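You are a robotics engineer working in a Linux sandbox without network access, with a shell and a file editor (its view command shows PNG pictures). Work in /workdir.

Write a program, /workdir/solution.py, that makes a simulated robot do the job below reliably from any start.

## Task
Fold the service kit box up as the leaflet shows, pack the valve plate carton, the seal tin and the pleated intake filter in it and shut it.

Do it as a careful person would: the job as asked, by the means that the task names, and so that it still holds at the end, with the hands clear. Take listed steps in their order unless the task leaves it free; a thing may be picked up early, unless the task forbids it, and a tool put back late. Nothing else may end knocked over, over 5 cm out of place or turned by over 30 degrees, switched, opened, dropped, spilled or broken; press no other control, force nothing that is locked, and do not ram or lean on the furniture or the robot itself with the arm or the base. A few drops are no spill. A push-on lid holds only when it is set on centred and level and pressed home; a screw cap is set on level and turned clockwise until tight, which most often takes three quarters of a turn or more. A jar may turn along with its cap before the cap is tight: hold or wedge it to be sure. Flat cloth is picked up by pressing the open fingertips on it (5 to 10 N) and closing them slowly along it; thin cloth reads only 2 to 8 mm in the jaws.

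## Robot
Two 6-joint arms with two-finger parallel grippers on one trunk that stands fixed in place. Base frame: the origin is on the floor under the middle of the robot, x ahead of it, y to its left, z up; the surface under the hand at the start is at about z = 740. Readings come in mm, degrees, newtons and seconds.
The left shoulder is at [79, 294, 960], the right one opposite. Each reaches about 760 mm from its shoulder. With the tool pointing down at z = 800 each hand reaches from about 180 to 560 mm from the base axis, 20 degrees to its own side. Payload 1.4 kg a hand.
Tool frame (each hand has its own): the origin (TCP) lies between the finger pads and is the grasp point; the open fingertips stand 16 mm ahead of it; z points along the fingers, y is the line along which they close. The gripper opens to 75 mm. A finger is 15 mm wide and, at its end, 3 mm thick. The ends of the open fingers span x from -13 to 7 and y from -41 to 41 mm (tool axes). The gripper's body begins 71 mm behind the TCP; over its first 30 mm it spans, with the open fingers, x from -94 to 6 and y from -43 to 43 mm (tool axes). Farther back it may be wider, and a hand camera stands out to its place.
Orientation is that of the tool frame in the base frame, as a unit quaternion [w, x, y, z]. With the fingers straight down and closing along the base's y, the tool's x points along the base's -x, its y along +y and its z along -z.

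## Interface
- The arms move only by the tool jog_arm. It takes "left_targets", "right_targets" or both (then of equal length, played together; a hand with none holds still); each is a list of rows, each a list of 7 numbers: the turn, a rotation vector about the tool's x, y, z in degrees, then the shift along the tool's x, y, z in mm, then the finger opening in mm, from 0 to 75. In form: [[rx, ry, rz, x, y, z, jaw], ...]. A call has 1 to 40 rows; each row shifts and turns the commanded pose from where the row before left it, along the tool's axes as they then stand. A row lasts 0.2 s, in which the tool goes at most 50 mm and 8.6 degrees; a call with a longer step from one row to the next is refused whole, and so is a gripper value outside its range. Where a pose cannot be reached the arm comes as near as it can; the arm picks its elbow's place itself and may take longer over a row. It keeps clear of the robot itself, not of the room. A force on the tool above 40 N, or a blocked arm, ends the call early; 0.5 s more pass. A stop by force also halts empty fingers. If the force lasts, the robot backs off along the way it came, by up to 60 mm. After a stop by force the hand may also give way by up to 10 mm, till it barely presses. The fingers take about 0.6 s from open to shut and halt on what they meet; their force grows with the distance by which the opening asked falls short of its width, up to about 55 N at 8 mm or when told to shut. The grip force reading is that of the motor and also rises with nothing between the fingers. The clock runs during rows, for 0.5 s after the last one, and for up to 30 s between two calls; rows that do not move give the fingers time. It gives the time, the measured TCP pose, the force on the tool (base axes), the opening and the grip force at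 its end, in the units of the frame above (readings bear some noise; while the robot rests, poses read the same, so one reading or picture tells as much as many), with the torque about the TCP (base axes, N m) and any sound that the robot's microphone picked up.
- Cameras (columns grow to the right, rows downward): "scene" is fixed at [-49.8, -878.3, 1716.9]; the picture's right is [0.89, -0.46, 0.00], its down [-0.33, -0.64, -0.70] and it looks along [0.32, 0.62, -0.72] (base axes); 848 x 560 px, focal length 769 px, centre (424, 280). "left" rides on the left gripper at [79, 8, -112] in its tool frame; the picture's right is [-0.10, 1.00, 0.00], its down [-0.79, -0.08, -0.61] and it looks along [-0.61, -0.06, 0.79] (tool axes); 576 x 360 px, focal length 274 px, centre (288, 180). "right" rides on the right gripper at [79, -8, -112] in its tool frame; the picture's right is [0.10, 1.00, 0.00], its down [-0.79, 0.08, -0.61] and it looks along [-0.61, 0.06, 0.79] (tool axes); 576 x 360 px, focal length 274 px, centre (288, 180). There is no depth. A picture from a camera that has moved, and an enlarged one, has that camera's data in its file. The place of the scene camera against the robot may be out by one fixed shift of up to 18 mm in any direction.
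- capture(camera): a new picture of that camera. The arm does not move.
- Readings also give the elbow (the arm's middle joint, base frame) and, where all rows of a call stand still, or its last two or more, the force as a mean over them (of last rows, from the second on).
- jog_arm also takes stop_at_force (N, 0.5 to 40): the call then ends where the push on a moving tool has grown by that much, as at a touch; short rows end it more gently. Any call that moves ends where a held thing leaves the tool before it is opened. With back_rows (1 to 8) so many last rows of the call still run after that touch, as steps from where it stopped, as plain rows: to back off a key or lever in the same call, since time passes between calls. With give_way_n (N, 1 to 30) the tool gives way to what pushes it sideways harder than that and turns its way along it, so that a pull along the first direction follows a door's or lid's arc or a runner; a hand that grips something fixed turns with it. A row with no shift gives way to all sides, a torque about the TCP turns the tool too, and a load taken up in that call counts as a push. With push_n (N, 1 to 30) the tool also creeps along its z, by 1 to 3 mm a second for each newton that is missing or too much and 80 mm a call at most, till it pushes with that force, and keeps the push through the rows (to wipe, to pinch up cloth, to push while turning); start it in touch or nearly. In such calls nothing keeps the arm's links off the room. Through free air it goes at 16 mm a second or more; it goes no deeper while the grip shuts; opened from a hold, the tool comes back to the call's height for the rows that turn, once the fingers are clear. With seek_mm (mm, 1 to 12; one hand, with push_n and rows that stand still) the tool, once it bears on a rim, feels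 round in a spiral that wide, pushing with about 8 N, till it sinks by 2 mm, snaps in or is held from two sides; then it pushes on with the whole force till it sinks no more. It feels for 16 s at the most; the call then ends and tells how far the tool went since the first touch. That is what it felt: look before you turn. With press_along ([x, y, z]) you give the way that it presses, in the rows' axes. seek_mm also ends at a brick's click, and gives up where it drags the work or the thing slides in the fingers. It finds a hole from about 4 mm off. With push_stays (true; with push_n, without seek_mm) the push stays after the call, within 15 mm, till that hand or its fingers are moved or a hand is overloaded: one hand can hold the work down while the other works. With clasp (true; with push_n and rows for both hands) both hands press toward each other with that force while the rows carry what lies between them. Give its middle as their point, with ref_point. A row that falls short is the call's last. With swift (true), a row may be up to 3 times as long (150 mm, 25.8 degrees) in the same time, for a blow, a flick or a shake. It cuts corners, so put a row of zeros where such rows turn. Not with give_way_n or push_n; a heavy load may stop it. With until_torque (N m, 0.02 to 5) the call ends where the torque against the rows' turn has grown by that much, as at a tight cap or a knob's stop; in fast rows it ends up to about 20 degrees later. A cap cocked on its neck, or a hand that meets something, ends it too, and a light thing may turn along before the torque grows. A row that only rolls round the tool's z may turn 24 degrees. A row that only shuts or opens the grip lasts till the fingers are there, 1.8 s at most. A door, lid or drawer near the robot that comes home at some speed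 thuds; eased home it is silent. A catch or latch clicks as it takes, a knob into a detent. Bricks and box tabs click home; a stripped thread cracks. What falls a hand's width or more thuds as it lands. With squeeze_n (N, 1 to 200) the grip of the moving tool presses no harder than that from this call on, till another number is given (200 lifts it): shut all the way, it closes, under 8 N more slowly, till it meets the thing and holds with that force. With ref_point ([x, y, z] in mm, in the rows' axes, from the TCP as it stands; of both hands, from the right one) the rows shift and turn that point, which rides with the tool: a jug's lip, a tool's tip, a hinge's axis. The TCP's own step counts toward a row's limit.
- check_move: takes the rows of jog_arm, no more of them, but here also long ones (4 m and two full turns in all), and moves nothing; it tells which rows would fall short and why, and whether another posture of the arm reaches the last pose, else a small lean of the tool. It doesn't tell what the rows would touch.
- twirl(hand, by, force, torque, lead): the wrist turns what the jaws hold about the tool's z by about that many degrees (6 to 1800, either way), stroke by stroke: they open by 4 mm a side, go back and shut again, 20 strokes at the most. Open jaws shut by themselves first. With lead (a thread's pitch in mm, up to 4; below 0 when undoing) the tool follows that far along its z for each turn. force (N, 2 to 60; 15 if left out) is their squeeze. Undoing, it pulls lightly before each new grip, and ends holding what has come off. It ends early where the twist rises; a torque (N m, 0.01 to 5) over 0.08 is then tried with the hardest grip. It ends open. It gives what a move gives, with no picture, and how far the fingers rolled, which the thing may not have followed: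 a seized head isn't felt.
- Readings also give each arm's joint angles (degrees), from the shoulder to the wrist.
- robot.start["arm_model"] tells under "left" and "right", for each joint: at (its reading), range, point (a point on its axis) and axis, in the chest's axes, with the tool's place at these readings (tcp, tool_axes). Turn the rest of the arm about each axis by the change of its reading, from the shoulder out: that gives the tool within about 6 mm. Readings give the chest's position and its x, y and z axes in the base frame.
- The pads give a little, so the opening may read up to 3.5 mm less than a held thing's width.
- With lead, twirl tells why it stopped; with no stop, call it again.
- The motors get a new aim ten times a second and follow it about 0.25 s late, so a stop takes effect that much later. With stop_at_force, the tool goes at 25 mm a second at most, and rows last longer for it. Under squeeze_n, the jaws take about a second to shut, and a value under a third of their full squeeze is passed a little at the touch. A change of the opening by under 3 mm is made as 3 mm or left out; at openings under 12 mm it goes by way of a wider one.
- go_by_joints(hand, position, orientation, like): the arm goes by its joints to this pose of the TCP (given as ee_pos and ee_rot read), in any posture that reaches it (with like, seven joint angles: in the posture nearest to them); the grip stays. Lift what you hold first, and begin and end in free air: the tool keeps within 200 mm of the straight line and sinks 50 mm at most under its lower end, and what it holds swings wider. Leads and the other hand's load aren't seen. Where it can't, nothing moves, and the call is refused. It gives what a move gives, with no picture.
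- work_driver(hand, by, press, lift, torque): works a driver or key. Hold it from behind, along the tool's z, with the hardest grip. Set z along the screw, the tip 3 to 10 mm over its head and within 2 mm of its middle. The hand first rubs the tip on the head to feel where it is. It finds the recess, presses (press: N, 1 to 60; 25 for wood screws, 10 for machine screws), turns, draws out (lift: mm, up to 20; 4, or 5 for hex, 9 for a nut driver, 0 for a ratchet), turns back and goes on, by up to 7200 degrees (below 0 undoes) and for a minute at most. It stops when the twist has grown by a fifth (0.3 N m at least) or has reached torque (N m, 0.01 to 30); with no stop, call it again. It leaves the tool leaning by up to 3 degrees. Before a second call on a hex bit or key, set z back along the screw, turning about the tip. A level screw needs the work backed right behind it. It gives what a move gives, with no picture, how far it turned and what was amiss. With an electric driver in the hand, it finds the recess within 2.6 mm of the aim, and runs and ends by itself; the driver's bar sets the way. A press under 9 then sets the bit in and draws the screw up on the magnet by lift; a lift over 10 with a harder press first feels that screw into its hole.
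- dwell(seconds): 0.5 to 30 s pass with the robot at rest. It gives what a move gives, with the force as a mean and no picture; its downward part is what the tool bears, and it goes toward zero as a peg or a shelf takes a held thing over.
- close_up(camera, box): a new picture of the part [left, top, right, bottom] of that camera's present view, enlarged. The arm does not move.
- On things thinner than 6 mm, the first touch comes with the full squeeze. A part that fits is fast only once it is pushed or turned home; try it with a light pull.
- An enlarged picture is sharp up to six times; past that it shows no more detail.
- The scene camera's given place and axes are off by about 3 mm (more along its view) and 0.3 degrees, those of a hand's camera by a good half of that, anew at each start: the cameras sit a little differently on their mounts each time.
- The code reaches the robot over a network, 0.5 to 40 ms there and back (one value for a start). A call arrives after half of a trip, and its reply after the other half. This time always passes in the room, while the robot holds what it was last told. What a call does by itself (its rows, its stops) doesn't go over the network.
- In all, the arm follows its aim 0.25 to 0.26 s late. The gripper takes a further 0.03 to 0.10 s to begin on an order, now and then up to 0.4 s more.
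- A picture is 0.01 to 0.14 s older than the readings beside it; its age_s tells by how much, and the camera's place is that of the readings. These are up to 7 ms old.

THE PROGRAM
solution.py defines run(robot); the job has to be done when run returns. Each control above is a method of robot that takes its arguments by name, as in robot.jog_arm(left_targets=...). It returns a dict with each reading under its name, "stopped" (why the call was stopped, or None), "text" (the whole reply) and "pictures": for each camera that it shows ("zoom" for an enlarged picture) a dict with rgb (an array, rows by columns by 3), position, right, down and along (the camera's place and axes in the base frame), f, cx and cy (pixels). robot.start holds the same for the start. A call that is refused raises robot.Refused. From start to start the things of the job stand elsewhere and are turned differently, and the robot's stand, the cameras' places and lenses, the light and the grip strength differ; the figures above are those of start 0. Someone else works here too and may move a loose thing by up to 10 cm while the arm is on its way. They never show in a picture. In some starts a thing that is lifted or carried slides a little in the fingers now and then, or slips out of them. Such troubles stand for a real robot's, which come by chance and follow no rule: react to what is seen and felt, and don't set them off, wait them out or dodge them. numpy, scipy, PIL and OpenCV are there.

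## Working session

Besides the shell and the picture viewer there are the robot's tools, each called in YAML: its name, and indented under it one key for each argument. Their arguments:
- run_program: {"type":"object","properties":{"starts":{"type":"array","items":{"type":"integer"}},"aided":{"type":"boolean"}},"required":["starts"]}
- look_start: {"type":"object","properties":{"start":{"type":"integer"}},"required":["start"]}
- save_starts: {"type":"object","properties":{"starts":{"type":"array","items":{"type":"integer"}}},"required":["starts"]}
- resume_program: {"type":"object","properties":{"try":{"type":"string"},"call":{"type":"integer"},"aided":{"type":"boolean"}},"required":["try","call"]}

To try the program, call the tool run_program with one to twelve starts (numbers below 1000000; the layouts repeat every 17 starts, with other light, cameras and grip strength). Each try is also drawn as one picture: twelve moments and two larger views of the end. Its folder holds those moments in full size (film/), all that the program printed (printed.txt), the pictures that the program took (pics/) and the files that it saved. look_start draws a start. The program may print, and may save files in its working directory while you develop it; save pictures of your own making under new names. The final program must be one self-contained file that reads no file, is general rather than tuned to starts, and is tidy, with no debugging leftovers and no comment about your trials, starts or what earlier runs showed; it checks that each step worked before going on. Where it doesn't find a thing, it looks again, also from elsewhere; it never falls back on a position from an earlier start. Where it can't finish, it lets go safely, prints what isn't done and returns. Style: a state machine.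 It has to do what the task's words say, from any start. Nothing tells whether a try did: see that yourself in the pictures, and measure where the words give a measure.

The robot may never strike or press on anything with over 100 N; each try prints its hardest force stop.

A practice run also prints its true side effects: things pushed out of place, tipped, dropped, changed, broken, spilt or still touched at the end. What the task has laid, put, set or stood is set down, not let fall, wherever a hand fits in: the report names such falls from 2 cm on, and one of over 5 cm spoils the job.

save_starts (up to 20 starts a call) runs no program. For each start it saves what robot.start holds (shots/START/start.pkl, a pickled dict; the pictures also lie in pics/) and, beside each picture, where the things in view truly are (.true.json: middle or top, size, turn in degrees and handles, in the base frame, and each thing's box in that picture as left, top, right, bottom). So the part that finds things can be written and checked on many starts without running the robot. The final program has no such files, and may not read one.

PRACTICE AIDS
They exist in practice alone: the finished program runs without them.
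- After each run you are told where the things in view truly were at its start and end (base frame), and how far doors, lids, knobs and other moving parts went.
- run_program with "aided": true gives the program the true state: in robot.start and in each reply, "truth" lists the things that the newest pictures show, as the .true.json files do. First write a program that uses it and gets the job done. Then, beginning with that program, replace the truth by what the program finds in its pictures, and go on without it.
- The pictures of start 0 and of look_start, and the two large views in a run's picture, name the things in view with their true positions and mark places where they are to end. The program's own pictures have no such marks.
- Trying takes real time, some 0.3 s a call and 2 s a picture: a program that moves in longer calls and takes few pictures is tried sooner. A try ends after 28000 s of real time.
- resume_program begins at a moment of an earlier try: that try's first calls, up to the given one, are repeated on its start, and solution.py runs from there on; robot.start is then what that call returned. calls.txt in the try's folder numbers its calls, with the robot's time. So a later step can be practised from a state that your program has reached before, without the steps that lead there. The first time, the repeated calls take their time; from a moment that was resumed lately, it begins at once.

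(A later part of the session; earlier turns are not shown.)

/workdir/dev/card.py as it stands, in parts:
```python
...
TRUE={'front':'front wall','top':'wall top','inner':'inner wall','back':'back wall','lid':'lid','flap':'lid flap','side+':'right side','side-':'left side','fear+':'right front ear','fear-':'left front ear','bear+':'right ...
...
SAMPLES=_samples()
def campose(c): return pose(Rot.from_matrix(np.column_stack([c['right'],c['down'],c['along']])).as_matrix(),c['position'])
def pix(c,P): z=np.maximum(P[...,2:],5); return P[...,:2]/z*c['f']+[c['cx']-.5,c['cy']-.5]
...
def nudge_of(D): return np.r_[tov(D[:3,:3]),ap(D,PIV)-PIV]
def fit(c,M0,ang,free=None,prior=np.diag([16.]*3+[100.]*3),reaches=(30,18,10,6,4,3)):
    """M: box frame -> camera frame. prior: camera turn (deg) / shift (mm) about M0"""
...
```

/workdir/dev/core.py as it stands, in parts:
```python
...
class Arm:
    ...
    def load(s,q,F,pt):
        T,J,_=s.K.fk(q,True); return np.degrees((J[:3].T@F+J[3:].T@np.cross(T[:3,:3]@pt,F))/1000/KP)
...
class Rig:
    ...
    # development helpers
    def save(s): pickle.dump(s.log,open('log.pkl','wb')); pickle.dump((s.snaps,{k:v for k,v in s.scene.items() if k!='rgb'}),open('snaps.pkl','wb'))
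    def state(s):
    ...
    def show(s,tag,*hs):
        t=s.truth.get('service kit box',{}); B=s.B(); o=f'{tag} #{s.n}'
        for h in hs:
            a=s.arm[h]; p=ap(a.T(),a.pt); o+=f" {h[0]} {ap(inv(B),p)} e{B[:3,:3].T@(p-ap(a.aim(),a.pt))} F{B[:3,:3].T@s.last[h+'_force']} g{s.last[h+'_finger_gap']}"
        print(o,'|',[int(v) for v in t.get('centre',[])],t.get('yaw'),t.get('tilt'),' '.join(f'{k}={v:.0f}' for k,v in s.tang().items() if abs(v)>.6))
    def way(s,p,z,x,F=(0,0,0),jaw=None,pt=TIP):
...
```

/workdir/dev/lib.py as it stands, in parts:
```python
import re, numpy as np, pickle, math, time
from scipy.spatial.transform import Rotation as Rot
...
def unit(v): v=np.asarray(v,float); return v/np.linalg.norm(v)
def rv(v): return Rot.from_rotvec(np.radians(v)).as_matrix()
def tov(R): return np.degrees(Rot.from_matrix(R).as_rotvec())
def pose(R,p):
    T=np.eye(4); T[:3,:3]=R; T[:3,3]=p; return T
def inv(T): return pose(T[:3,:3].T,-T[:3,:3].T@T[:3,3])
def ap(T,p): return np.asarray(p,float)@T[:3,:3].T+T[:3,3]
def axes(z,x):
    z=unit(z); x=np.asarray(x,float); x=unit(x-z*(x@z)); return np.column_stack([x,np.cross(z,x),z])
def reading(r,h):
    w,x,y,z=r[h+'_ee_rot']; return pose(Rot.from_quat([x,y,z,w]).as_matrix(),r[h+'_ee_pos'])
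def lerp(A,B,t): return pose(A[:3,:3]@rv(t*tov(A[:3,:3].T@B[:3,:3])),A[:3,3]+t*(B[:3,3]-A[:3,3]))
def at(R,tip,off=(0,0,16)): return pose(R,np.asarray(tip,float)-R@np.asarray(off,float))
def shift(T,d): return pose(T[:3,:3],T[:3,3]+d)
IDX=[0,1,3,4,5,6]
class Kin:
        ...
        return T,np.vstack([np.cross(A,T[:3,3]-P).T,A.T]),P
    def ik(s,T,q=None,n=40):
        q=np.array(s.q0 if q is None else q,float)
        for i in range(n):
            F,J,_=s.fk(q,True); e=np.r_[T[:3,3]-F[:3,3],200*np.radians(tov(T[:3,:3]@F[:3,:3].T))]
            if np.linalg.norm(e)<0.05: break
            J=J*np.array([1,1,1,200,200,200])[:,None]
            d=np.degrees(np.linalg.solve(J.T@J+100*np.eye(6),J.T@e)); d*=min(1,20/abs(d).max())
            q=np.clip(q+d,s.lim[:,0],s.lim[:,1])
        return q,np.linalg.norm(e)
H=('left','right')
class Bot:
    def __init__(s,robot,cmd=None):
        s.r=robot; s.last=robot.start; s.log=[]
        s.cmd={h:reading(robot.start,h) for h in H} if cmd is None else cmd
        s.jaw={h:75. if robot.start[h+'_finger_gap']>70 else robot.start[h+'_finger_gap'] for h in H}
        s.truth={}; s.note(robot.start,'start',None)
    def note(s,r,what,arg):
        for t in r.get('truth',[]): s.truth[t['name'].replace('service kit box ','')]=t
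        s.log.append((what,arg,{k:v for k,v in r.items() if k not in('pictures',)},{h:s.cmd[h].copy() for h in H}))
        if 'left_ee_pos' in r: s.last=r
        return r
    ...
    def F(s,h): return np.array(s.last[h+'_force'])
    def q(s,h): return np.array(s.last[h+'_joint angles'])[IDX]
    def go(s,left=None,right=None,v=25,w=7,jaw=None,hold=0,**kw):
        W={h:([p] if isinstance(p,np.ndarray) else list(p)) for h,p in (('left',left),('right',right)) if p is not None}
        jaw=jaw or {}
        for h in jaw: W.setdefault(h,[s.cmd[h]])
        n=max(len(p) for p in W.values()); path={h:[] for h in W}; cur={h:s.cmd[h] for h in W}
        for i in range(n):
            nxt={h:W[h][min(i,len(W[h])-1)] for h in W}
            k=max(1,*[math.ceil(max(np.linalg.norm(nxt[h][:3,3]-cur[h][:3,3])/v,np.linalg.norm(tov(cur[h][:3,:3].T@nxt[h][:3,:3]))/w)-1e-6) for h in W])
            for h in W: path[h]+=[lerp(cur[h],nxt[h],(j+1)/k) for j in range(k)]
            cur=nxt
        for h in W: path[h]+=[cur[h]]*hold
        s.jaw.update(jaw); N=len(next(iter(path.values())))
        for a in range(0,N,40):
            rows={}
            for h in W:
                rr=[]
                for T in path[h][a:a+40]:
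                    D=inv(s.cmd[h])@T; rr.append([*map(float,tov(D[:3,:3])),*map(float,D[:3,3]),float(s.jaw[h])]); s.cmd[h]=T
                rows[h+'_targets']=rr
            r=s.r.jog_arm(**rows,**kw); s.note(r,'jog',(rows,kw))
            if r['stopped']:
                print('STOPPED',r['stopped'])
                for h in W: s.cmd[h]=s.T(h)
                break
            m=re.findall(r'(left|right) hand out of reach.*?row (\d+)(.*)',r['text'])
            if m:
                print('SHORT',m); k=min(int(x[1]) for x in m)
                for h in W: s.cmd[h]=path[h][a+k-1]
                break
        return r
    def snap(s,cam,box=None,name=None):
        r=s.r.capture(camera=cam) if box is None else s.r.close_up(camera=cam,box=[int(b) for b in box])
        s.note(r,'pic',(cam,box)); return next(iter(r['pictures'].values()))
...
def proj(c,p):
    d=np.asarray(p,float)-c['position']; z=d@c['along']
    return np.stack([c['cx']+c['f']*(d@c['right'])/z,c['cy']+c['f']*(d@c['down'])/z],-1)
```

```bash
cd /workdir; cat > dev/rig.py <<'E'
from card import *
class Trouble(Exception):
    """A step did not go as planned."""
SERVO=np.array([80,80,80,10,10,10.])
TIP=np.array([0,0,16.]); TABLE=740.
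class Way:
    def __init__(s,T,force=(0,0,0),jaw=None,pt=TIP): s.T=T; s.force=np.array(force,float); s.jaw=jaw; s.pt=np.array(pt,float)
class Arm:
    def __init__(s,start,h):
        s.kin=Kin(start,h); s.cmd=reading(start,h); s.q=s.kin.ik(s.cmd)[0]; s.sent=s.q.copy(); s.want=s.q.copy(); s.q_seen=s.q.copy()
        s.mount=inv(s.cmd)@campose(start['pictures'][h]) if h in start['pictures'] else None
        s.jaw=75.; s.force=np.zeros(3); s.pt=TIP; s.sense=np.zeros(6); s.off=np.zeros(6); s.longer=2.
        s.band=np.array([[.25,1.3,.3,.4,.55,.6],[.25,1.2,1.1,.4,.55,.6]])
    def fk(s,q): return s.kin.fk(q+s.off)@pose(np.eye(3),[0,0,s.longer])
    def now(s): return s.fk(s.q)
    def aim(s): return s.fk(s.want)
    def ik(s,T,seed=None):
        q,err=s.kin.ik(T@pose(np.eye(3),[0,0,-s.longer]),(s.want if seed is None else seed)+s.off,slack=s.off)
        return q-s.off,err
    def order(s,q,force,pt):
        """Joint aims that bring the soft joints to q against their friction and a push."""
        s.sense=np.clip(s.sense+(q-s.want)*5,-1,1); s.want=q
        T,J,_=s.kin.fk(q+s.off,True); load=np.degrees((J[:3].T@force+J[3:].T@np.cross(T[:3,:3]@pt,force))/1000/SERVO)
        return np.clip(q+load+s.sense*s.band.mean(0)+(s.band[0]-s.band[1])/2,s.kin.lim[:,0]+.5,s.kin.lim[:,1]-.5)
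class Rig:
    WANDER=np.array([.25,.3,.4,.6,.3,.6])
    def __init__(s,robot):
        s.robot=robot; s.last=robot.start; s.arm={h:Arm(robot.start,h) for h in H}; s.heard=''
        s.x=np.zeros(27); s.P=np.diag(np.r_[np.tile(np.r_[[1.5,2.5,3,3.5,2,4],s.WANDER],2),100,100,30]**2); s.ang={}
    def call(s,name,**kw):
        r=getattr(s.robot,name)(**kw)
        if 'left_ee_pos' in r:
            s.last=r
            for h,a in s.arm.items(): a.q=a.kin.ik(reading(r,h),np.array(r[h+'_joint angles'])[IDX])[0]
        s.heard+=' '.join(re.findall(r'click\w*|thud\w*',r['text']))
        return r
    def box(s,x=None):
        x=s.x if x is None else x; return pose(rv([0,0,x[26]]),[x[24],x[25],TABLE])
    def loosen(s,mm,deg): s.P[24:,24:]+=np.diag([mm**2,mm**2,deg**2])
    def gap(s,h): return s.last[h+'_finger_gap']
    def move(s,plan,speed=25,turn=6,rest=0,joints=False,**kw):
        plan={h:(p if isinstance(p,list) else [p]) for h,p in plan.items()}
        cur={h:Way(s.arm[h].aim(),s.arm[h].force,s.arm[h].jaw,s.arm[h].pt) for h in plan}; q={h:s.arm[h].want for h in plan}; path=[]
        for i in range(max(map(len,plan.values()))):
            nxt={h:copy.copy(p[min(i,len(p)-1)]) for h,p in plan.items()}; q0=dict(q); n=1
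            for h,w in nxt.items():
                c=cur[h]; w.jaw=c.jaw if w.jaw is None else w.jaw
                n=max(n,np.linalg.norm(w.T[:3,3]-c.T[:3,3])/speed,np.linalg.norm(tov(c.T[:3,:3].T@w.T[:3,:3]))/turn,np.linalg.norm(w.force-c.force)/5)
            if joints:
                end={h:s.reach(h,w.T,None) for h,w in nxt.items()}; n=max(n,*[abs(end[h]-q0[h]).max()/turn/1.3 for h in nxt])
            n=math.ceil(n-1e-6)
            for t in np.arange(1,n+1)/n:
                row={}
                for h,w in nxt.items():
                    c=cur[h]; q[h]=q0[h]+t*(end[h]-q0[h]) if joints else s.reach(h,lerp(c.T,w.T,t),q[h])
                    row[h]=(q[h],c.force+t*(w.force-c.force),w.pt,w.jaw if min(w.jaw,c.jaw)==0 else c.jaw+t*(w.jaw-c.jaw))
                path.append(row)
            cur=nxt
        steps=[{h:(s.arm[h].order(*r[:3]),r[3]) for h,r in row.items()} for row in path]
        for h,w in cur.items(): s.arm[h].force,s.arm[h].pt=w.force,w.pt
        return s.play(steps+steps[-1:]*rest,rest>1,**kw)
    def reach(s,h,T,seed):
        a=s.arm[h]
        if seed is None:
            d=T[:3,3]-a.kin.P[0]; az=np.degrees(np.arctan2(d[1],d[0])); seed=np.array([az,35,75,60,90,0.])
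        q,err=a.ik(T,seed)
        if err>8: raise Trouble(f'the {h} hand cannot reach {T[:3,3].round()}')
        return q
    def play(s,steps,learn=False,**kw):
        before={h:s.arm[h].q.copy() for h in steps[0]}; prev={h:s.arm[h].cmd for h in before}; rows=[]
        for step in steps:
            T={h:s.arm[h].kin.fk(step[h][0]) for h in before}
            n=max(1,*[math.ceil(max(np.linalg.norm(T[h][:3,3]-prev[h][:3,3])/49,np.linalg.norm(tov(prev[h][:3,:3].T@T[h][:3,:3]))/8.5)) for h in T])
            rows+=[{h:(lerp(prev[h],T[h],(j+1)/n),step[h][1]) for h in T} for j in range(n)]; prev=T
        for i in range(0,len(rows),40):
            part=rows[i:i+40]; targets={}
            for h in before:
                chain=[s.arm[h].cmd]+[row[h][0] for row in part]; deltas=[inv(A)@B for A,B in zip(chain,chain[1:])]
                targets[h+'_targets']=[[*map(float,tov(D[:3,:3])),*map(float,D[:3,3]),float(np.clip(row[h][1],0,75))] for D,row in zip(deltas,part)]
            r=s.call('jog_arm',**targets,**kw)
            short=re.findall(r'(left|right) hand out of reach.*?row (\d+)',r['text'])
            done=part[min(int(n) for _,n in short)-1 if short else -1]
            for h in before:
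                a=s.arm[h]; a.cmd,a.jaw=done[h]; a.sent=a.kin.ik(a.cmd,a.q)[0]
                if r['stopped'] or short: a.want=a.q.copy(); a.force=np.zeros(3)
                if r['stopped'] or h in dict(short): a.cmd=reading(r,h); a.sent=a.q.copy()
            if r['stopped'] or short: raise Trouble(r['stopped'] or re.search(r'.*out of reach.*',r['text'])[0])
        for h in before:
            a=s.arm[h]; lag,went=a.sent-a.q,a.q-before[h]
            for j in range(6):
                if learn and not a.force.any() and abs(went[j])>.3 and went[j]*a.sense[j]>.99*abs(went[j]) and abs(lag[j])<(2.2 if j in(1,2) else 1.2):
                    side=int(went[j]<0); a.band[side,j]+=.4*(lag[j]*np.sign(went[j])-a.band[side,j])
    def settle(s,h,tol=1.5,tries=3):
        a=s.arm[h]
        for _ in range(tries):
            if np.linalg.norm(ap(a.now(),a.pt)-ap(a.aim(),a.pt))<tol: return
            e=a.want-a.q; sg=np.sign(e); band=np.where(e>0,a.band[0],a.band[1]); big=abs(e)>np.array([.08,.08,.08,.15,.15,.4])
            q=np.where((a.sent-a.q)*sg>band-.2,a.sent+np.clip(e,-1,1),a.want+sg*band); a.sense=np.where(big,sg,a.sense)
            s.play([{h:(np.where(big,q,a.sent),a.jaw)}]*2,True)
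    def picture(s,cam): return s.call('capture',camera=cam)['pictures'][cam]
    def see(s,h,c=None,free=None):
        c=s.picture(h) if c is None else c; a=s.arm[h]; o=12*H.index(h); q=a.kin.ik(campose(c)@inv(a.mount),a.q)[0]
        rho=np.exp(-abs(q-a.q_seen)/25-np.linalg.norm(q-a.q_seen)/60); a.q_seen=q; e=slice(o+6,o+12)
        s.x[e]*=rho; s.P[e]*=rho[:,None]; s.P[:,e]*=rho; s.P[e,e]+=np.diag((1-rho**2)*s.WANDER**2)
        view=lambda x:inv(a.kin.fk(q+x[o:o+6]+x[e])@a.mount)@s.box(x)
        def slope(x): Mi=inv(view(x)); return np.array([nudge_of(view(x+.01*d)@Mi)/.01 for d in np.eye(27)]).T
        G=slope(s.x); S=G@s.P@G.T+np.diag([.05]*3+[.3]*3)**2; M0=view(s.x)
        sd=c['f']*np.sqrt(np.radians(1)**2*(S[0,0]+S[1,1])+(S[3,3]+S[4,4])/200**2)
        M,an,n,err,cov=fit(c,M0,s.ang,free,S,[k for k in (30,18,10) if k<3*sd or k==10]+[6,4,3])
        ok=n>=30 and err<.6
        if ok:
            x=s.x.copy(); Rm=np.linalg.inv(np.linalg.inv(cov[:6,:6])-.999*np.linalg.inv(S)); z=nudge_of(M@inv(M0)); z=z+Rm@np.linalg.solve(S,z)
            for it in range(3):
                G=slope(x); K=s.P@G.T@np.linalg.inv(G@s.P@G.T+Rm+np.diag([.05]*3+[.3]*3)**2)
                x=s.x+K@(z-nudge_of(view(x)@inv(M0))+G@(x-s.x))
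            s.x=x; s.P=s.P-K@G@s.P; s.P=(s.P+s.P.T)/2; s.ang.update(an)
        for k,g in enumerate(H): s.arm[g].off=s.x[12*k:12*k+6]+s.x[12*k+6:12*k+12]
        s.fitted=(h,n,round(err,2),nudge_of(M@inv(M0)),{k:round(an[k]) for k in free or {}})
        return ok
E
python - <<'E'
s=open('/workdir/dev/lib.py').read()
s=s.replace("import re, numpy as np, pickle, math, time","import re, numpy as np, pickle, math, time, copy")
s=s.replace("def ik(s,T,q=None,n=40):","def ik(s,T,q=None,n=40,slack=0):").replace("q=np.clip(q+d,s.lim[:,0],s.lim[:,1])","q=np.clip(q+d,s.lim[:,0]+slack,s.lim[:,1]+slack)")
open('/workdir/dev/lib.py','w').write(s)
E
cat > dev/dbg.py <<'E'
# development wrapper: logs, truth, resume
from job import *
import traceback
class DevRig(Rig):
    def __init__(s,robot):
        s.n=0; s.truth={}; s.snaps={}; s.log=[]; s.job=None; s.scene={k:v for k,v in robot.start['pictures'].get('scene',{}).items() if k!='rgb'}
        super().__init__(robot); s.take(robot.start); s.picno=0
    def take(s,r):
        for t in r.get('truth',[]): s.truth[t['name'].replace('service kit box ','')]=t
    def keep(s):
        skip=('robot','snaps','log','last','job','rig')
        s.snaps[s.n]=pickle.dumps([{k:v for k,v in o.__dict__.items() if k not in skip} for o in (s,s.job)])
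    def call(s,name,**kw):
        if s.n not in s.snaps: s.keep()
        r=super().call(name,**kw); s.n+=1; s.take(r)
        s.log.append((s.n,name,kw,{k:v for k,v in r.items() if k!='pictures'},{h:dict(q=a.q.copy(),want=a.want.copy(),off=a.off.copy()) for h,a in s.arm.items()}))
        odd=[l for l in r['text'].split('\n') if name in('jog_arm','dwell') and not re.match(r'(left|right)(_| joints allow)|chest|clock|stops so',l)]
        if odd: print('TEXT',s.n,odd)
        return r
    def play(s,*a,**k):
        try: return super().play(*a,**k)
        finally: s.keep()
    def see(s,h,c=None,free=None):
        c=s.picture(h) if c is None else c
        pickle.dump(dict(c={k:v for k,v in c.items()},x=s.x.copy(),P=s.P.copy(),ang=dict(s.ang),free=free,true=s.tang(),box=s.truth.get('service kit box'),arm=s.arm[h],h=h),open(f'see_{s.n:03d}.pkl','wb'))
        ok=super().see(h,c,free); s.keep(); print('  see',s.n,*s.fitted,'B',s.x[24:],'' if ok else 'FAILED'); return ok
    def tang(s): return {k:s.truth[n]['now'] for k,n in TRUE.items() if n in s.truth}
    def zoom(s,p,half=100):
        c=s.scene; p=ap(s.box(),p); u=proj(c,p); k=half*c['f']/np.linalg.norm(p-c['position'])
        x=np.clip(u[0],k*1.5,848-k*1.5); y=np.clip(u[1],k,560-k)
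        s.call('close_up',camera='scene',box=[int(b) for b in (x-k*1.5,y-k,x+k*1.5,y+k)])
    def show(s,tag,*hs):
        t=s.truth.get('service kit box',{}); B=s.box(); o=f'{tag} #{s.n}'
        for h in hs:
            a=s.arm[h]; p=ap(a.now(),a.pt); o+=f" {h[0]}{ap(inv(B),p).round().astype(int)} e{(B[:3,:3].T@(p-ap(a.aim(),a.pt))).round().astype(int)} F{(B[:3,:3].T@s.last[h+'_force']).round().astype(int)} g{s.gap(h):.0f}"
        print(o,'|',*[int(v) for v in t.get('centre',[])],t.get('yaw'),' '.join(f'{k}={v:.0f}' for k,v in s.tang().items() if abs(v)>2.5))
def develop(robot,main,run=None,call=None):
    g=DevRig(robot); job=Job(g); g.job=job
    if run:
        snaps=pickle.load(open(glob.glob(f'/workdir/runs/{run}_*/snaps.pkl')[0],'rb')); a,b=pickle.loads(snaps[call])
        g.__dict__.update(a); job.__dict__.update(b); g.snaps={k:v for k,v in snaps.items() if k<=call}; g.take(robot.start)
    try: main(job,g)
    except Trouble as e: print('TROUBLE',e); g.show('end',*H)
    except Exception: traceback.print_exc(file=sys.stdout)
    g.keep(); pickle.dump(g.snaps,open('snaps.pkl','wb')); pickle.dump(g.log,open('log.pkl','wb'))
import glob,sys
E
cat > dev/job.py <<'E'
from rig import *
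def rad(a): return math.radians(a)
class Job:
    def __init__(s,rig): s.rig=rig; s.near=1; s.front,s.rear='left','right'
    def orient(s):
        s.near=1 if math.cos(rad(s.rig.x[26]))<0 else -1; s.front,s.rear=H[::s.near]
    def way(s,p,lean=(0,0),cam=None,force=(0,0,0),jaw=None,finger=None,gap=None):
        """A way point in the box's frame. lean: degrees that the hand's top leans to +x and +y; cam: where its camera's side faces; finger: the one on that side."""
        B=s.rig.box(); R=B[:3,:3]; cam=(s.near,0) if cam is None else cam
        z=-unit([math.tan(rad(lean[0])),math.tan(rad(lean[1])),1]); y=unit(np.cross(z,[*cam,0])); A=np.column_stack([np.cross(y,z),y,z])
        pt=TIP if finger is None else np.array([0,np.sign(y[:2]@finger)*(jaw if gap is None else gap)/2,16])
        return Way(at(R@A,ap(B,p),pt),R@np.array(force,float),jaw,pt)
    def go(s,h,ways,**kw): s.rig.move({h:ways},**kw)
    def rise(s,h,z=110,jaw=None):
        T=s.rig.arm[h].aim(); up=max(0,TABLE+z-ap(T,TIP)[2]); return Way(shift(T,[0,0,up]),jaw=jaw)
    def fly(s,h,way,z=90,rest=2):
        """Up, across by the joints and down to way."""
        s.go(h,s.rise(h,z),speed=35); over=copy.copy(way); over.T=shift(way.T,[0,0,max(0,TABLE+z-ap(way.T,TIP)[2])])
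        s.go(h,[over,way],speed=40,turn=8,joints=True,rest=rest)
    def park(s,h,jaw=75):
        side=1 if h=='left' else -1; s.fly(h,Way(at(axes([0,0,-1],[-1,0,0]),[330,side*320,TABLE+170]),jaw=jaw),rest=0)
    def hold(s,h,p,lean=28,force=18):
        side=1 if h==s.rear else -1; W=lambda z,**k:s.way([*p,z],(0,side*lean),**k)
        s.fly(h,W(70,jaw=75)); s.rig.see(h)
        s.go(h,W(12,jaw=0),speed=20,rest=1); s.go(h,[W(3),W(3,force=(0,0,-force))],speed=5,rest=1)
E
cat > solution.py <<'E'
import sys; sys.path.insert(0,'/workdir/dev')
from dbg import *
def run(robot): develop(robot,main)
def main(j,g):
    t=g.truth['service kit box']; g.x[24:]=[*t['centre'][:2],t['yaw']]; g.P[24:,24:]=np.diag([1,1,.2]); j.orient()
    for h in H: g.see(h,g.robot.start['pictures'][h])
    j.park('left')
    h='right'
    for p,lean,cam in (([0,60,100],(0,10),(0,1)),([0,20,60],(0,10),(1,0))):
        j.fly(h,j.way(p,lean,cam,jaw=75)); g.see(h)
    W=lambda p,**k:j.way(p,(0,0),**k)
    j.go(h,W([0,0,12]),rest=2); g.see(h); g.show('over',h)
    for F,d in ((4,30),(8,-30),(15,30)):
        j.go(h,[W([0,0,3]),W([0,0,3],force=(0,0,-F))],speed=4,rest=2); g.show('down',h)
        j.go(h,[W([0,-d,3],force=(0,-np.sign(d)*F*.8,-F))],speed=5,rest=2); g.show('drag',h)
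        j.go(h,[W([0,-d,3]),W([0,-d,15])],speed=8,rest=2); g.loosen(20,5); g.see(h); g.show('up',h)
E
```

```text
(no output)
```

run_program:
  starts: [6]
  aided: true

```text
start 6: the program ran to its end; ended at 34 s after 22 calls; force stops 0; side effects: none; picture: runs/027_start6/film.png
truly, at the start (base frame, mm): service kit box middle [384.0, -87.0, 741.0], turned 168.0 degrees; valve plate carton middle [414.0, -471.0, 749.0], turned 103.0 degrees; service kit box inside top [383.0, -89.0, 743.0], turned 168.0 degrees; seal tin middle [338.0, 272.0, 750.0], turned 96.0 degrees; pleated intake filter middle [457.0, 211.0, 751.0], turned 125.0 degrees; service kit box lid middle [345.0, -270.0, 741.0], turned to 0.0 degrees (shut 90.0, open 0.0); service kit box back wall middle [364.0, -181.0, 741.0], turned to -0.0 degrees (shut 90.0, open 0.0); service kit box right front ear middle [295.0, 31.0, 741.0], turned to -0.0 degrees (shut 90.0, open 0.0); service kit box right lid wing middle [247.0, -252.0, 741.0], turned to 0.0 degrees (shut 90.0, open 0.0); service kit box right back ear middle [256.0, -158.0, 741.0], turned to 0.0 degrees (shut 90.0, open 0.0); service kit box inner wall middle [414.0, 60.0, 741.0], turned to 0.0 degrees (shut 90.0, open 0.0); service kit box wall top middle [409.0, 33.0, 741.0], turned to -0.0 degrees (shut 90.0, open 0.0); service kit box lid flap middle [328.0, -354.0, 741.0], turned to 0.0 degrees (shut 90.0, open 0.0); service kit box left lid wing middle [443.0, -293.0, 741.0], turned to 0.0 degrees (shut 90.0, open 0.0); service kit box front wall middle [403.0, 7.0, 741.0], turned to -0.0 degrees (shut 90.0, open 0.0); service kit box left back ear middle [472.0, -203.0, 741.0], turned to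 0.0 degrees (shut 90.0, open 0.0)
truly, at the end (base frame, mm): service kit box middle [385.0, -85.0, 741.0], turned 168.0 degrees; valve plate carton middle [414.0, -471.0, 749.0], turned 103.0 degrees; service kit box inside top [384.0, -86.0, 743.0], turned 168.0 degrees; seal tin middle [338.0, 272.0, 750.0], turned 96.0 degrees; pleated intake filter middle [457.0, 211.0, 751.0], turned 125.0 degrees; service kit box front wall middle [404.0, 9.0, 742.0], turned to 0.1 degrees (shut 90.0, open 0.0); service kit box wall top middle [410.0, 36.0, 742.0], turned to -0.0 degrees (shut 90.0, open 0.0); service kit box left side middle [493.0, -107.0, 742.0], turned to 0.2 degrees (shut 90.0, open 0.0); service kit box right side middle [276.0, -62.0, 742.0], turned to 0.2 degrees (shut 90.0, open 0.0); service kit box inner wall middle [415.0, 62.0, 742.0], turned to -0.0 degrees (shut 90.0, open 0.0); service kit box back wall middle [365.0, -178.0, 742.0], turned to 0.1 degrees (shut 90.0, open 0.0); service kit box left front ear middle [513.0, -12.0, 742.0], turned to 0.1 degrees (shut 90.0, open 0.0); service kit box right front ear middle [296.0, 33.0, 742.0], turned to 0.1 degrees (shut 90.0, open 0.0); service kit box left back ear middle [473.0, -200.0, 742.0], turned to 0.2 degrees (shut 90.0, open 0.0); service kit box right back ear middle [257.0, -155.0, 742.0], turned to 0.2 degrees (shut 90.0, open 0.0); service kit box lid middle [347.0, -267.0, 742.0], turned to -0.1 degrees (shut 90.0, open 0.0)
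truly, parts that move: service kit box lid turns from 90 (shut) to 0 (open) degrees: 0 at the start, -0.1 to 0 on the way, -0.1 at the end; service kit box back wall turns from 90 (shut) to 0 (open) degrees: -0 at the start, -0 to 0.1 on the way, 0.1 at the end; service kit box right front ear turns from 90 (shut) to 0 (open) degrees: -0 at the start, -0 to 0.1 on the way, 0.1 at the end; service kit box right lid wing turns from 90 (shut) to 0 (open) degrees: 0 at the start, 0 to 0 on the way, 0 at the end; service kit box right back ear turns from 90 (shut) to 0 (open) degrees: 0 at the start, 0 to 0.2 on the way, 0.2 at the end; service kit box inner wall turns from 90 (shut) to 0 (open) degrees: 0 at the start, 0 to 0 on the way, -0 at the end; service kit box wall top turns from 90 (shut) to 0 (open) degrees: -0 at the start, -0 to -0 on the way, -0 at the end; service kit box lid flap turns from 90 (shut) to 0 (open) degrees: 0 at the start, 0 to 0 on the way, 0 at the end
  see 0 left 208 0.09 [-0.1 -0.3 -3.9 -3.5  0.2  0.4] {} B [384.  -86.9 168. ] 
  see 0 right 197 0.08 [-0.5  4.2 -5.3  4.9 -0.2  5.7] {} B [384.  -86.9 168.1] 
  see 5 right 125 0.07 [-0.4  0.1 -0.3  1.1  2.7  2.3] {} B [383.9 -86.9 168.2] 
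  see 8 right 109 0.05 [-0.6 -0.1  0.4 -0.1  4.1  2.7] {} B [383.9 -86.9 168.1] 
  see 10 right 62 0.09 [-0.   0.1 -0.3  0.1  0.5 -0.9] {} B [384.  -86.8 168.1] 
over #10 r[-3 -2 11] e[-1 -2  0] F[6 6 1] g75 | 384 -87 741 168.0 
down #11 r[-4 -2  5] e[-4 -2  2] F[-2 -1  8] g75 | 383 -87 741 168.0 
drag #12 r[ -6 -32   6] e[-6 -2  3] F[5 9 6] g75 | 384 -85 741 168.0 
  see 14 right 68 0.07 [-0.2  0.1  0.1  4.3  1.8 -1. ] {} B [384.4 -83.2 168.1] 
up #14 r[ -3 -23  11] e[-3  3 -2] F[-2  0 -4] g75 | 384 -85 741 168.0 
down #15 r[-1 -4  4] e[-1 -4  1] F[-3 -7  6] g75 | 384 -85 741 168.0 
drag #16 r[-3 36  4] e[-3  6  1] F[-3 -8  4] g75 | 383 -89 741 168.0 
  see 18 right 57 0.06 [-0.  -0.   0.1 -5.3  1.   0.6] {} B [384.8 -88.6 168. ] 
up #18 r[-3 26 17] e[-4  2  1] F[-1  0 -4] g75 | 383 -89 741 168.0 
down #19 r[-3  4  3] e[-3  4  0] F[ 4  6 16] g75 | 383 -89 741 168.0 
drag #20 r[ -6 -36   4] e[-6 -6  1] F[ 4 17 17] g75 | 385 -85 741 168.0 
  see 22 right 68 0.06 [-0.2  0.2 -0.   5.7  1.8 -0.7] {} B [385.6 -83.7 168.2] 
up #22 r[ -2 -23  13] e[-2  1 -1] F[-2  0 -4] g75 | 385 -85 741 168.0
```

```bash
cd /workdir
sed -i 's/s.longer=2\./s.longer=3./' dev/rig.py
cat >> dev/job.py <<'E'
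    def unhold(s,h):
        a=s.rig.arm[h]; s.go(h,[Way(a.aim()),s.rise(h,80)],speed=30)
    def crease(s,name,along):
        """Point on a flat panel's crease, its outward direction and the panel's width."""
        sg=1 if name[-1]=='+' else -1
        if name[:4]=='side': return np.array([sg*86.5,along]),np.array([sg,0.]),48.5
        if name[:4]=='wing': return np.array([sg*82,along]),np.array([sg,0.]),40.3
        if name=='flap': return np.array([along,252.4]),np.array([0,1.]),41.8
        return np.array([along,-123.]),np.array([0,-1.]),49.
    def station(s,h,name,along,lean):
        o,n,L=s.crease(name,along); side=1 if h==s.rear else -1
        cam,base=((0,side),np.array([0,side*lean])) if n[0] else ((s.near,0),np.array([s.near*lean,0]))
        def W(r,z,tilt=0,finger=1,push=(0,0),**kw): return s.way([*(o+r*n),z],base+tilt*n,cam,[*(push[0]*n),push[1]],finger=finger*n,**kw)
        return W,L
    def pry(s,h,name,along,lean=8,angle=21):
        """Pinch between the panel's edge and the card behind its crease, and tip the edge up off the mat."""
        g=s.rig; W,L=s.station(h,name,along,lean); r=L+7-75
        s.fly(h,W(r,60,4,-1,jaw=75)); g.see(h); s.go(h,W(r,15,4,-1,jaw=75),rest=2); g.see(h)
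        s.go(h,W(r,9,4,-1,jaw=75),rest=2); g.settle(h); g.show('over',h)
        s.go(h,[W(r,3,4,-1,jaw=75),W(r+37,1,4,0,(0,-20),jaw=75,gap=0)],speed=5,rest=1); g.show('down',h)
        s.go(h,W(L-31,1,4,0,(0,-20),jaw=0,gap=0),rest=4,squeeze_n=14); g.show('pinch',h)
        gap=g.gap(h)
        if not 45<gap<73: raise Trouble('no edge')
        r=L-gap; ways=[]
        for a in np.arange(7,angle+1,7):
            e=np.array([L*math.cos(rad(a))-r,L*math.sin(rad(a))-3]); ways.append(W(r,3,-math.degrees(math.atan2(e[1],e[0])),-1,(0,-22),jaw=0,gap=np.linalg.norm(e)))
        s.go(h,ways,turn=4,rest=10); g.show('lift',h)
        s.go(h,[W(r,3,-15,-1,(0,-5),jaw=75,gap=gap),W(r-5,25,-8,-1,jaw=75)],rest=0,squeeze_n=200); g.show('free',h)
    def fold(s,h,name,along,lean=8,start=5,wait=6):
        """Lead the raised edge up with one finger pad and press the panel over to its stop."""
        g=s.rig; W,L=s.station(h,name,along,lean); V=lambda r,z,push=(0,0):W(r,z,0,1,push,jaw=75); edge=L*math.cos(rad(start))
        s.go(h,[V(edge+10,30),V(edge+10,8)],rest=2); s.go(h,V(edge+8,2),rest=2); g.settle(h); g.show('by',h)
        s.go(h,[V(edge,2),V(edge,2,(-6,0))],speed=5,rest=1); g.show('at',h)
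        k=L/48.5
        for a,z in ((15,9),(30,18),(45,23),(60,26),(90,28)):
            s.go(h,V(L*math.cos(rad(a)),z*k,(-6,1)),speed=6); g.show(a,h)
        s.go(h,[V(-12*k,30*k,(-6,-1)),V(-24*k,26*k,(-6,-3))],speed=6,rest=2); g.show('over',h)
        g.call('dwell',seconds=wait); s.go(h,[V(0,30*k,(-2,0)),V(22,30*k),V(22,75)],speed=12); g.show('done',h)
E
cat > solution.py <<'E'
import sys; sys.path.insert(0,'/workdir/dev')
from dbg import *
def run(robot): develop(robot,main,'027',22)
def main(j,g):
    for a in g.arm.values(): a.longer=3.
    j.pry('right','side-',35)
    j.hold('left',(0,-40)); g.show('hold','left')
    j.fold('right','side-',35); g.zoom([0,0,20],140)
E
```

```text
(no output)
```

resume_program:
  try: "027_start6"
  call: 22
  aided: true

```text
start 6: the program ran to its end; ended at 61 s after 14 calls; force stops 0; side effects: none; picture: runs/028_start6/film.png
truly, at the start (base frame, mm): service kit box middle [384.0, -87.0, 741.0], turned 168.0 degrees; valve plate carton middle [414.0, -471.0, 749.0], turned 103.0 degrees; service kit box inside top [383.0, -89.0, 743.0], turned 168.0 degrees; seal tin middle [338.0, 272.0, 750.0], turned 96.0 degrees; pleated intake filter middle [457.0, 211.0, 751.0], turned 125.0 degrees; service kit box lid middle [345.0, -270.0, 741.0], turned to 0.0 degrees (shut 90.0, open 0.0); service kit box back wall middle [364.0, -181.0, 741.0], turned to -0.0 degrees (shut 90.0, open 0.0); service kit box right front ear middle [295.0, 31.0, 741.0], turned to -0.0 degrees (shut 90.0, open 0.0); service kit box right lid wing middle [247.0, -252.0, 741.0], turned to 0.0 degrees (shut 90.0, open 0.0); service kit box right back ear middle [256.0, -158.0, 741.0], turned to 0.0 degrees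 (shut 90.0, open 0.0); service kit box inner wall middle [414.0, 60.0, 741.0], turned to 0.0 degrees (shut 90.0, open 0.0); service kit box wall top middle [409.0, 33.0, 741.0], turned to -0.0 degrees (shut 90.0, open 0.0); service kit box lid flap middle [328.0, -354.0, 741.0], turned to 0.0 degrees (shut 90.0, open 0.0); service kit box left lid wing middle [443.0, -293.0, 741.0], turned to 0.0 degrees (shut 90.0, open 0.0); service kit box front wall middle [403.0, 7.0, 741.0], turned to -0.0 degrees (shut 90.0, open 0.0); service kit box left back ear middle [472.0, -203.0, 741.0], turned to 0.0 degrees (shut 90.0, open 0.0)
truly, at the end (base frame, mm): service kit box middle [385.0, -85.0, 741.0], turned 168.0 degrees; valve plate carton middle [414.0, -471.0, 749.0], turned 103.0 degrees; service kit box inside top [384.0, -86.0, 743.0], turned 168.0 degrees; seal tin middle [338.0, 272.0, 750.0], turned 96.0 degrees; pleated intake filter middle [457.0, 211.0, 751.0], turned 125.0 degrees; service kit box left side middle [493.0, -107.0, 744.0], turned to 5.3 degrees (shut 90.0, open 0.0); service kit box left back ear middle [473.0, -200.0, 744.0], turned to 0.2 degrees (shut 90.0, open 0.0); service kit box front wall middle [404.0, 9.0, 742.0], turned to 0.1 degrees (shut 90.0, open 0.0); service kit box wall top middle [410.0, 36.0, 742.0], turned to -0.0 degrees (shut 90.0, open 0.0); service kit box back wall middle [365.0, -178.0, 742.0], turned to 0.1 degrees (shut 90.0, open 0.0); service kit box left front ear middle [513.0, -12.0, 744.0], turned to 0.1 degrees (shut 90.0, open 0.0); service kit box inner wall middle [415.0, 62.0, 742.0], turned to -0.0 degrees (shut 90.0, open 0.0); service kit box right front ear middle [296.0, 33.0, 742.0], turned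 to 0.1 degrees (shut 90.0, open 0.0); service kit box left lid wing middle [444.0, -290.0, 742.0], turned to 0.0 degrees (shut 90.0, open 0.0); service kit box right side middle [276.0, -62.0, 742.0], turned to 0.2 degrees (shut 90.0, open 0.0); service kit box lid middle [347.0, -267.0, 742.0], turned to -0.1 degrees (shut 90.0, open 0.0)
truly, parts that move: service kit box lid turns from 90 (shut) to 0 (open) degrees: 0 at the start, -0.1 to 0 on the way, -0.1 at the end; service kit box back wall turns from 90 (shut) to 0 (open) degrees: -0 at the start, -0 to 0.2 on the way, 0.1 at the end; service kit box right front ear turns from 90 (shut) to 0 (open) degrees: -0 at the start, -0 to 0.1 on the way, 0.1 at the end; service kit box right lid wing turns from 90 (shut) to 0 (open) degrees: 0 at the start, 0 to 0 on the way, 0 at the end; service kit box right back ear turns from 90 (shut) to 0 (open) degrees: 0 at the start, 0 to 0.2 on the way, 0.2 at the end; service kit box inner wall turns from 90 (shut) to 0 (open) degrees: 0 at the start, 0 to 0 on the way, -0 at the end; service kit box wall top turns from 90 (shut) to 0 (open) degrees: -0 at the start, -0 to -0 on the way, -0 at the end; service kit box lid flap turns from 90 (shut) to 0 (open) degrees: 0 at the start, 0 to 0 on the way, 0 at the end
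  see 25 right 121 0.1 [ 0.1  0.1  0.   1.4 -1.  -0.3] {} B [384.8 -83.9 168.1] 
  see 27 right 97 0.14 [-0.1 -0.  -0.   0.6  0.2 -0.3] {} B [384.2 -84.1 168.1] 
over #30 r[-68  35   9] e[-1  0  0] F[-4 -3 -3] g75 | 385 -85 741 168.0 
down #31 r[-104   35    1] e[0 0 0] F[-1 -1 21] g75 | 385 -85 741 168.0 
pinch #32 r[-109   35    0] e[-5  0 -1] F[ 1  1 20] g52 | 385 -85 741 168.0 
lift #33 r[-81  33   2] e[ 1 -2 -1] F[-4 -2 17] g50 | 385 -85 741 168.0 side-=21
free #34 r[-78  32  24] e[-1 -3 -1] F[7 5 1] g75 | 385 -85 741 168.0 side-=5
TEXT 36 ['left hand out of reach, approached as far as the arm can: row 10 (row 10: the arm would meet the other arm; short by 10.0 mm and 1.0 degrees)']
TROUBLE left hand out of reach, approached as far as the arm can: row 10 (row 10: the arm would meet the other arm; short by 10.0 mm and 1.0 degrees)
end #36 l[  1 -50  90] e[0 0 0] F[ 9 -1  0] g75 r[-76  34  24] e[ 2 -1 -1] F[6 4 1] g75 | 385 -85 741 168.0 side-=5
```

```bash
cd /workdir; python - <<'E'
s=open('dev/job.py').read()
s=s.replace("r=L+7-75\n","r=L+6-75\n")
s=s.replace("W(r+37,1,4,0,(0,-20),jaw=75,gap=0)]","W(r+37,1,4,0,(0,-10),jaw=75,gap=0)]")
s=s.replace("s.go(h,W(L-31,1,4,0,(0,-20),jaw=0,gap=0),rest=4,squeeze_n=14)","s.go(h,[W(L-33,1,4,0,(-6,-10),jaw=0,gap=0)]*3+[W(L-33,1,4,0,(-6,-18),jaw=0,gap=0)],rest=2,squeeze_n=9)")
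s=s.replace("-1,(0,-22),jaw=0","-1,(-5,-20),jaw=0")
s=s.replace("def fold(s,h,name,along,lean=8,start=5,wait=6):","def fold(s,h,name,along,hold,lean=18,start=5,wait=6):")
s=s.replace("s.go(h,[V(edge+10,30),V(edge+10,8)],rest=2); s.go(h,V(edge+8,2),rest=2)","s.go(h,[V(edge+10,30),V(edge+10,12)],rest=1); s.hold(s.other(h),hold); g.see(h,free={name:5}); s.go(h,V(edge+8,3),rest=2)")
s=s.replace("V(edge,2),V(edge,2,(-6,0))","V(edge,3),V(edge,3,(-6,0))")
s=s.replace("    def orient(s):","    def other(s,h): return H[1-H.index(h)]\n    def orient(s):")
s=s.replace("s.go(h,[W(r,3,-15,-1,(0,-5)","g.ang[name]=5; s.go(h,[W(r,3,-15,-1,(0,-5)").replace("g.show('done',h)","g.show('done',h); g.ang[name]=79")
open('dev/job.py','w').write(s)
E
cat > solution.py <<'E'
import sys; sys.path.insert(0,'/workdir/dev')
from dbg import *
def run(robot): develop(robot,main,'028',30)
def main(j,g):
    j.pry('right','side-',40)
    j.fold('right','side-',40,(0,-40)); g.zoom([0,0,20],140)
E
```

```text
(no output)
```

resume_program:
  try: "028_start6"
  call: 30
  aided: true

```text
start 6: the program ran to its end; ended at 90 s after 32 calls; force stops 0; side effects: kit box is still touched; picture: runs/029_start6/film.png
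truly, at the start (base frame, mm): service kit box middle [384.0, -87.0, 741.0], turned 168.0 degrees; valve plate carton middle [414.0, -471.0, 749.0], turned 103.0 degrees; service kit box inside top [383.0, -89.0, 743.0], turned 168.0 degrees; seal tin middle [338.0, 272.0, 750.0], turned 96.0 degrees; pleated intake filter middle [457.0, 211.0, 751.0], turned 125.0 degrees; service kit box lid middle [345.0, -270.0, 741.0], turned to 0.0 degrees (shut 90.0, open 0.0); service kit box back wall middle [364.0, -181.0, 741.0], turned to -0.0 degrees (shut 90.0, open 0.0); service kit box right front ear middle [295.0, 31.0, 741.0], turned to -0.0 degrees (shut 90.0, open 0.0); service kit box right lid wing middle [247.0, -252.0, 741.0], turned to 0.0 degrees (shut 90.0, open 0.0); service kit box right back ear middle [256.0, -158.0, 741.0], turned to 0.0 degrees (shut 90.0, open 0.0); service kit box inner wall middle [414.0, 60.0, 741.0], turned to 0.0 degrees (shut 90.0, open 0.0); service kit box wall top middle [409.0, 33.0, 741.0], turned to -0.0 degrees (shut 90.0, open 0.0); service kit box lid flap middle [328.0, -354.0, 741.0], turned to 0.0 degrees (shut 90.0, open 0.0); service kit box left lid wing middle [443.0, -293.0, 741.0], turned to 0.0 degrees (shut 90.0, open 0.0); service kit box front wall middle [403.0, 7.0, 741.0], turned to -0.0 degrees (shut 90.0, open 0.0); service kit box left back ear middle [472.0, -203.0, 741.0], turned to 0.0 degrees (shut 90.0, open 0.0)
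truly, at the end (base frame, mm): service kit box middle [383.0, -85.0, 741.0], turned 168.0 degrees; valve plate carton middle [414.0, -471.0, 749.0], turned 103.0 degrees; service kit box inside top [382.0, -86.0, 743.0], turned 168.0 degrees; seal tin middle [338.0, 272.0, 750.0], turned 96.0 degrees; pleated intake filter middle [457.0, 211.0, 751.0], turned 125.0 degrees; service kit box front wall middle [402.0, 9.0, 742.0], turned to 0.1 degrees (shut 90.0, open 0.0); service kit box wall top middle [408.0, 36.0, 742.0], turned to -0.0 degrees (shut 90.0, open 0.0); service kit box left side middle [472.0, -103.0, 765.0], turned to 79.6 degrees (shut 90.0, open 0.0); service kit box left back ear middle [452.0, -197.0, 765.0], turned to -1.2 degrees (shut 90.0, open 0.0); service kit box inner wall middle [414.0, 62.0, 742.0], turned to -0.0 degrees (shut 90.0, open 0.0); service kit box left front ear middle [492.0, -8.0, 765.0], turned to -1.2 degrees (shut 90.0, open 0.0); service kit box right front ear middle [295.0, 34.0, 742.0], turned to 0.1 degrees (shut 90.0, open 0.0); service kit box right side middle [274.0, -62.0, 742.0], turned to 0.2 degrees (shut 90.0, open 0.0); service kit box back wall middle [363.0, -178.0, 741.0], turned to 0.0 degrees (shut 90.0, open 0.0); service kit box left lid wing middle [442.0, -290.0, 742.0], turned to 0.0 degrees (shut 90.0, open 0.0); service kit box right back ear middle [255.0, -155.0, 742.0], turned to 0.2 degrees (shut 90.0, open 0.0)
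truly, parts that move: service kit box lid turns from 90 (shut) to 0 (open) degrees: 0 at the start, -0.1 to 0 on the way, -0 at the end; service kit box back wall turns from 90 (shut) to 0 (open) degrees: -0 at the start, -0 to 0.2 on the way, 0 at the end; service kit box right front ear turns from 90 (shut) to 0 (open) degrees: -0 at the start, -0 to 0.2 on the way, 0.1 at the end; service kit box right lid wing turns from 90 (shut) to 0 (open) degrees: 0 at the start, 0 to 0 on the way, 0 at the end; service kit box right back ear turns from 90 (shut) to 0 (open) degrees: 0 at the start, 0 to 0.2 on the way, 0.2 at the end; service kit box inner wall turns from 90 (shut) to 0 (open) degrees: 0 at the start, 0 to 0 on the way, -0 at the end; service kit box wall top turns from 90 (shut) to 0 (open) degrees: -0 at the start, -0 to -0 on the way, -0 at the end; service kit box lid flap turns from 90 (shut) to 0 (open) degrees: 0 at the start, 0 to 0 on the way, 0 at the end
  see 33 right 126 0.11 [ 0.   0.   0.   0.2 -0.3 -0.2] {} B [384.1 -84.2 168. ] 
  see 35 right 85 0.08 [-0.  -0.   0.1  0.1  0.1 -0. ] {} B [384.  -84.2 168. ] 
over #37 r[-66  39  10] e[ 0 -1  1] F[1 0 2] g75 | 385 -85 741 168.0 
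down #38 r[-103   39    4] e[ 0 -1  3] F[-2 -4 12] g75 | 385 -85 741 168.0 
pinch #39 r[-100   38    0] e[ 2 -2 -1] F[-8 -3 15] g57 | 384 -85 741 168.0 
lift #40 r[-72  38   1] e[ 6 -2 -2] F[-9 -1 17] g54 | 384 -85 741 168.0 side-=21
free #41 r[-83  32  28] e[-10  -8   3] F[5 4 2] g75 | 383 -85 741 168.0 side-=5
  see 45 left 125 0.09 [-0.4 -0.  -0.4 -3.  -2.8  1.4] {} B [383.  -85.2 168.4] 
  see 48 right 103 0.17 [-0.  -0.1 -0.1  1.  -0.3  0.8] {'side-': 6} B [382.5 -84.7 168.2] 
by #52 r[-143   39    5] e[ 0 -1  2] F[-5 -3  9] g75 | 383 -85 741 168.0 side-=5
at #53 r[-132   38    7] e[ 3 -2  4] F[-10  -3   0] g75 | 383 -85 741 168.0 side-=5
15 #54 r[-132   39    9] e[ 2 -1  0] F[-9 -1 -4] g75 | 383 -85 741 168.0 side-=7
30 #55 r[-130   39   17] e[-1 -1 -1] F[-12  -2  -4] g75 | 383 -85 741 168.0 side-=17
45 #56 r[-127   38   24] e[-6 -2  1] F[-14  -3  -3] g75 | 383 -85 741 168.0 side-=26
60 #57 r[-123   38   31] e[-12  -2   5] F[-14  -2  -2] g75 | 383 -85 741 168.0 side-=37
90 #58 r[-105   37   44] e[-19  -3  16] F[-11   0   3] g75 | 383 -85 741 168.0 side-=65
over #59 r[-63  38  26] e[ 0 -2  0] F[-11  -2   2] g75 | 383 -85 741 168.0 side-=135
done #61 r[-110   37   74] e[-2 -3 -1] F[ 1  0 -4] g75 | 383 -85 741 168.0 side-=80
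```

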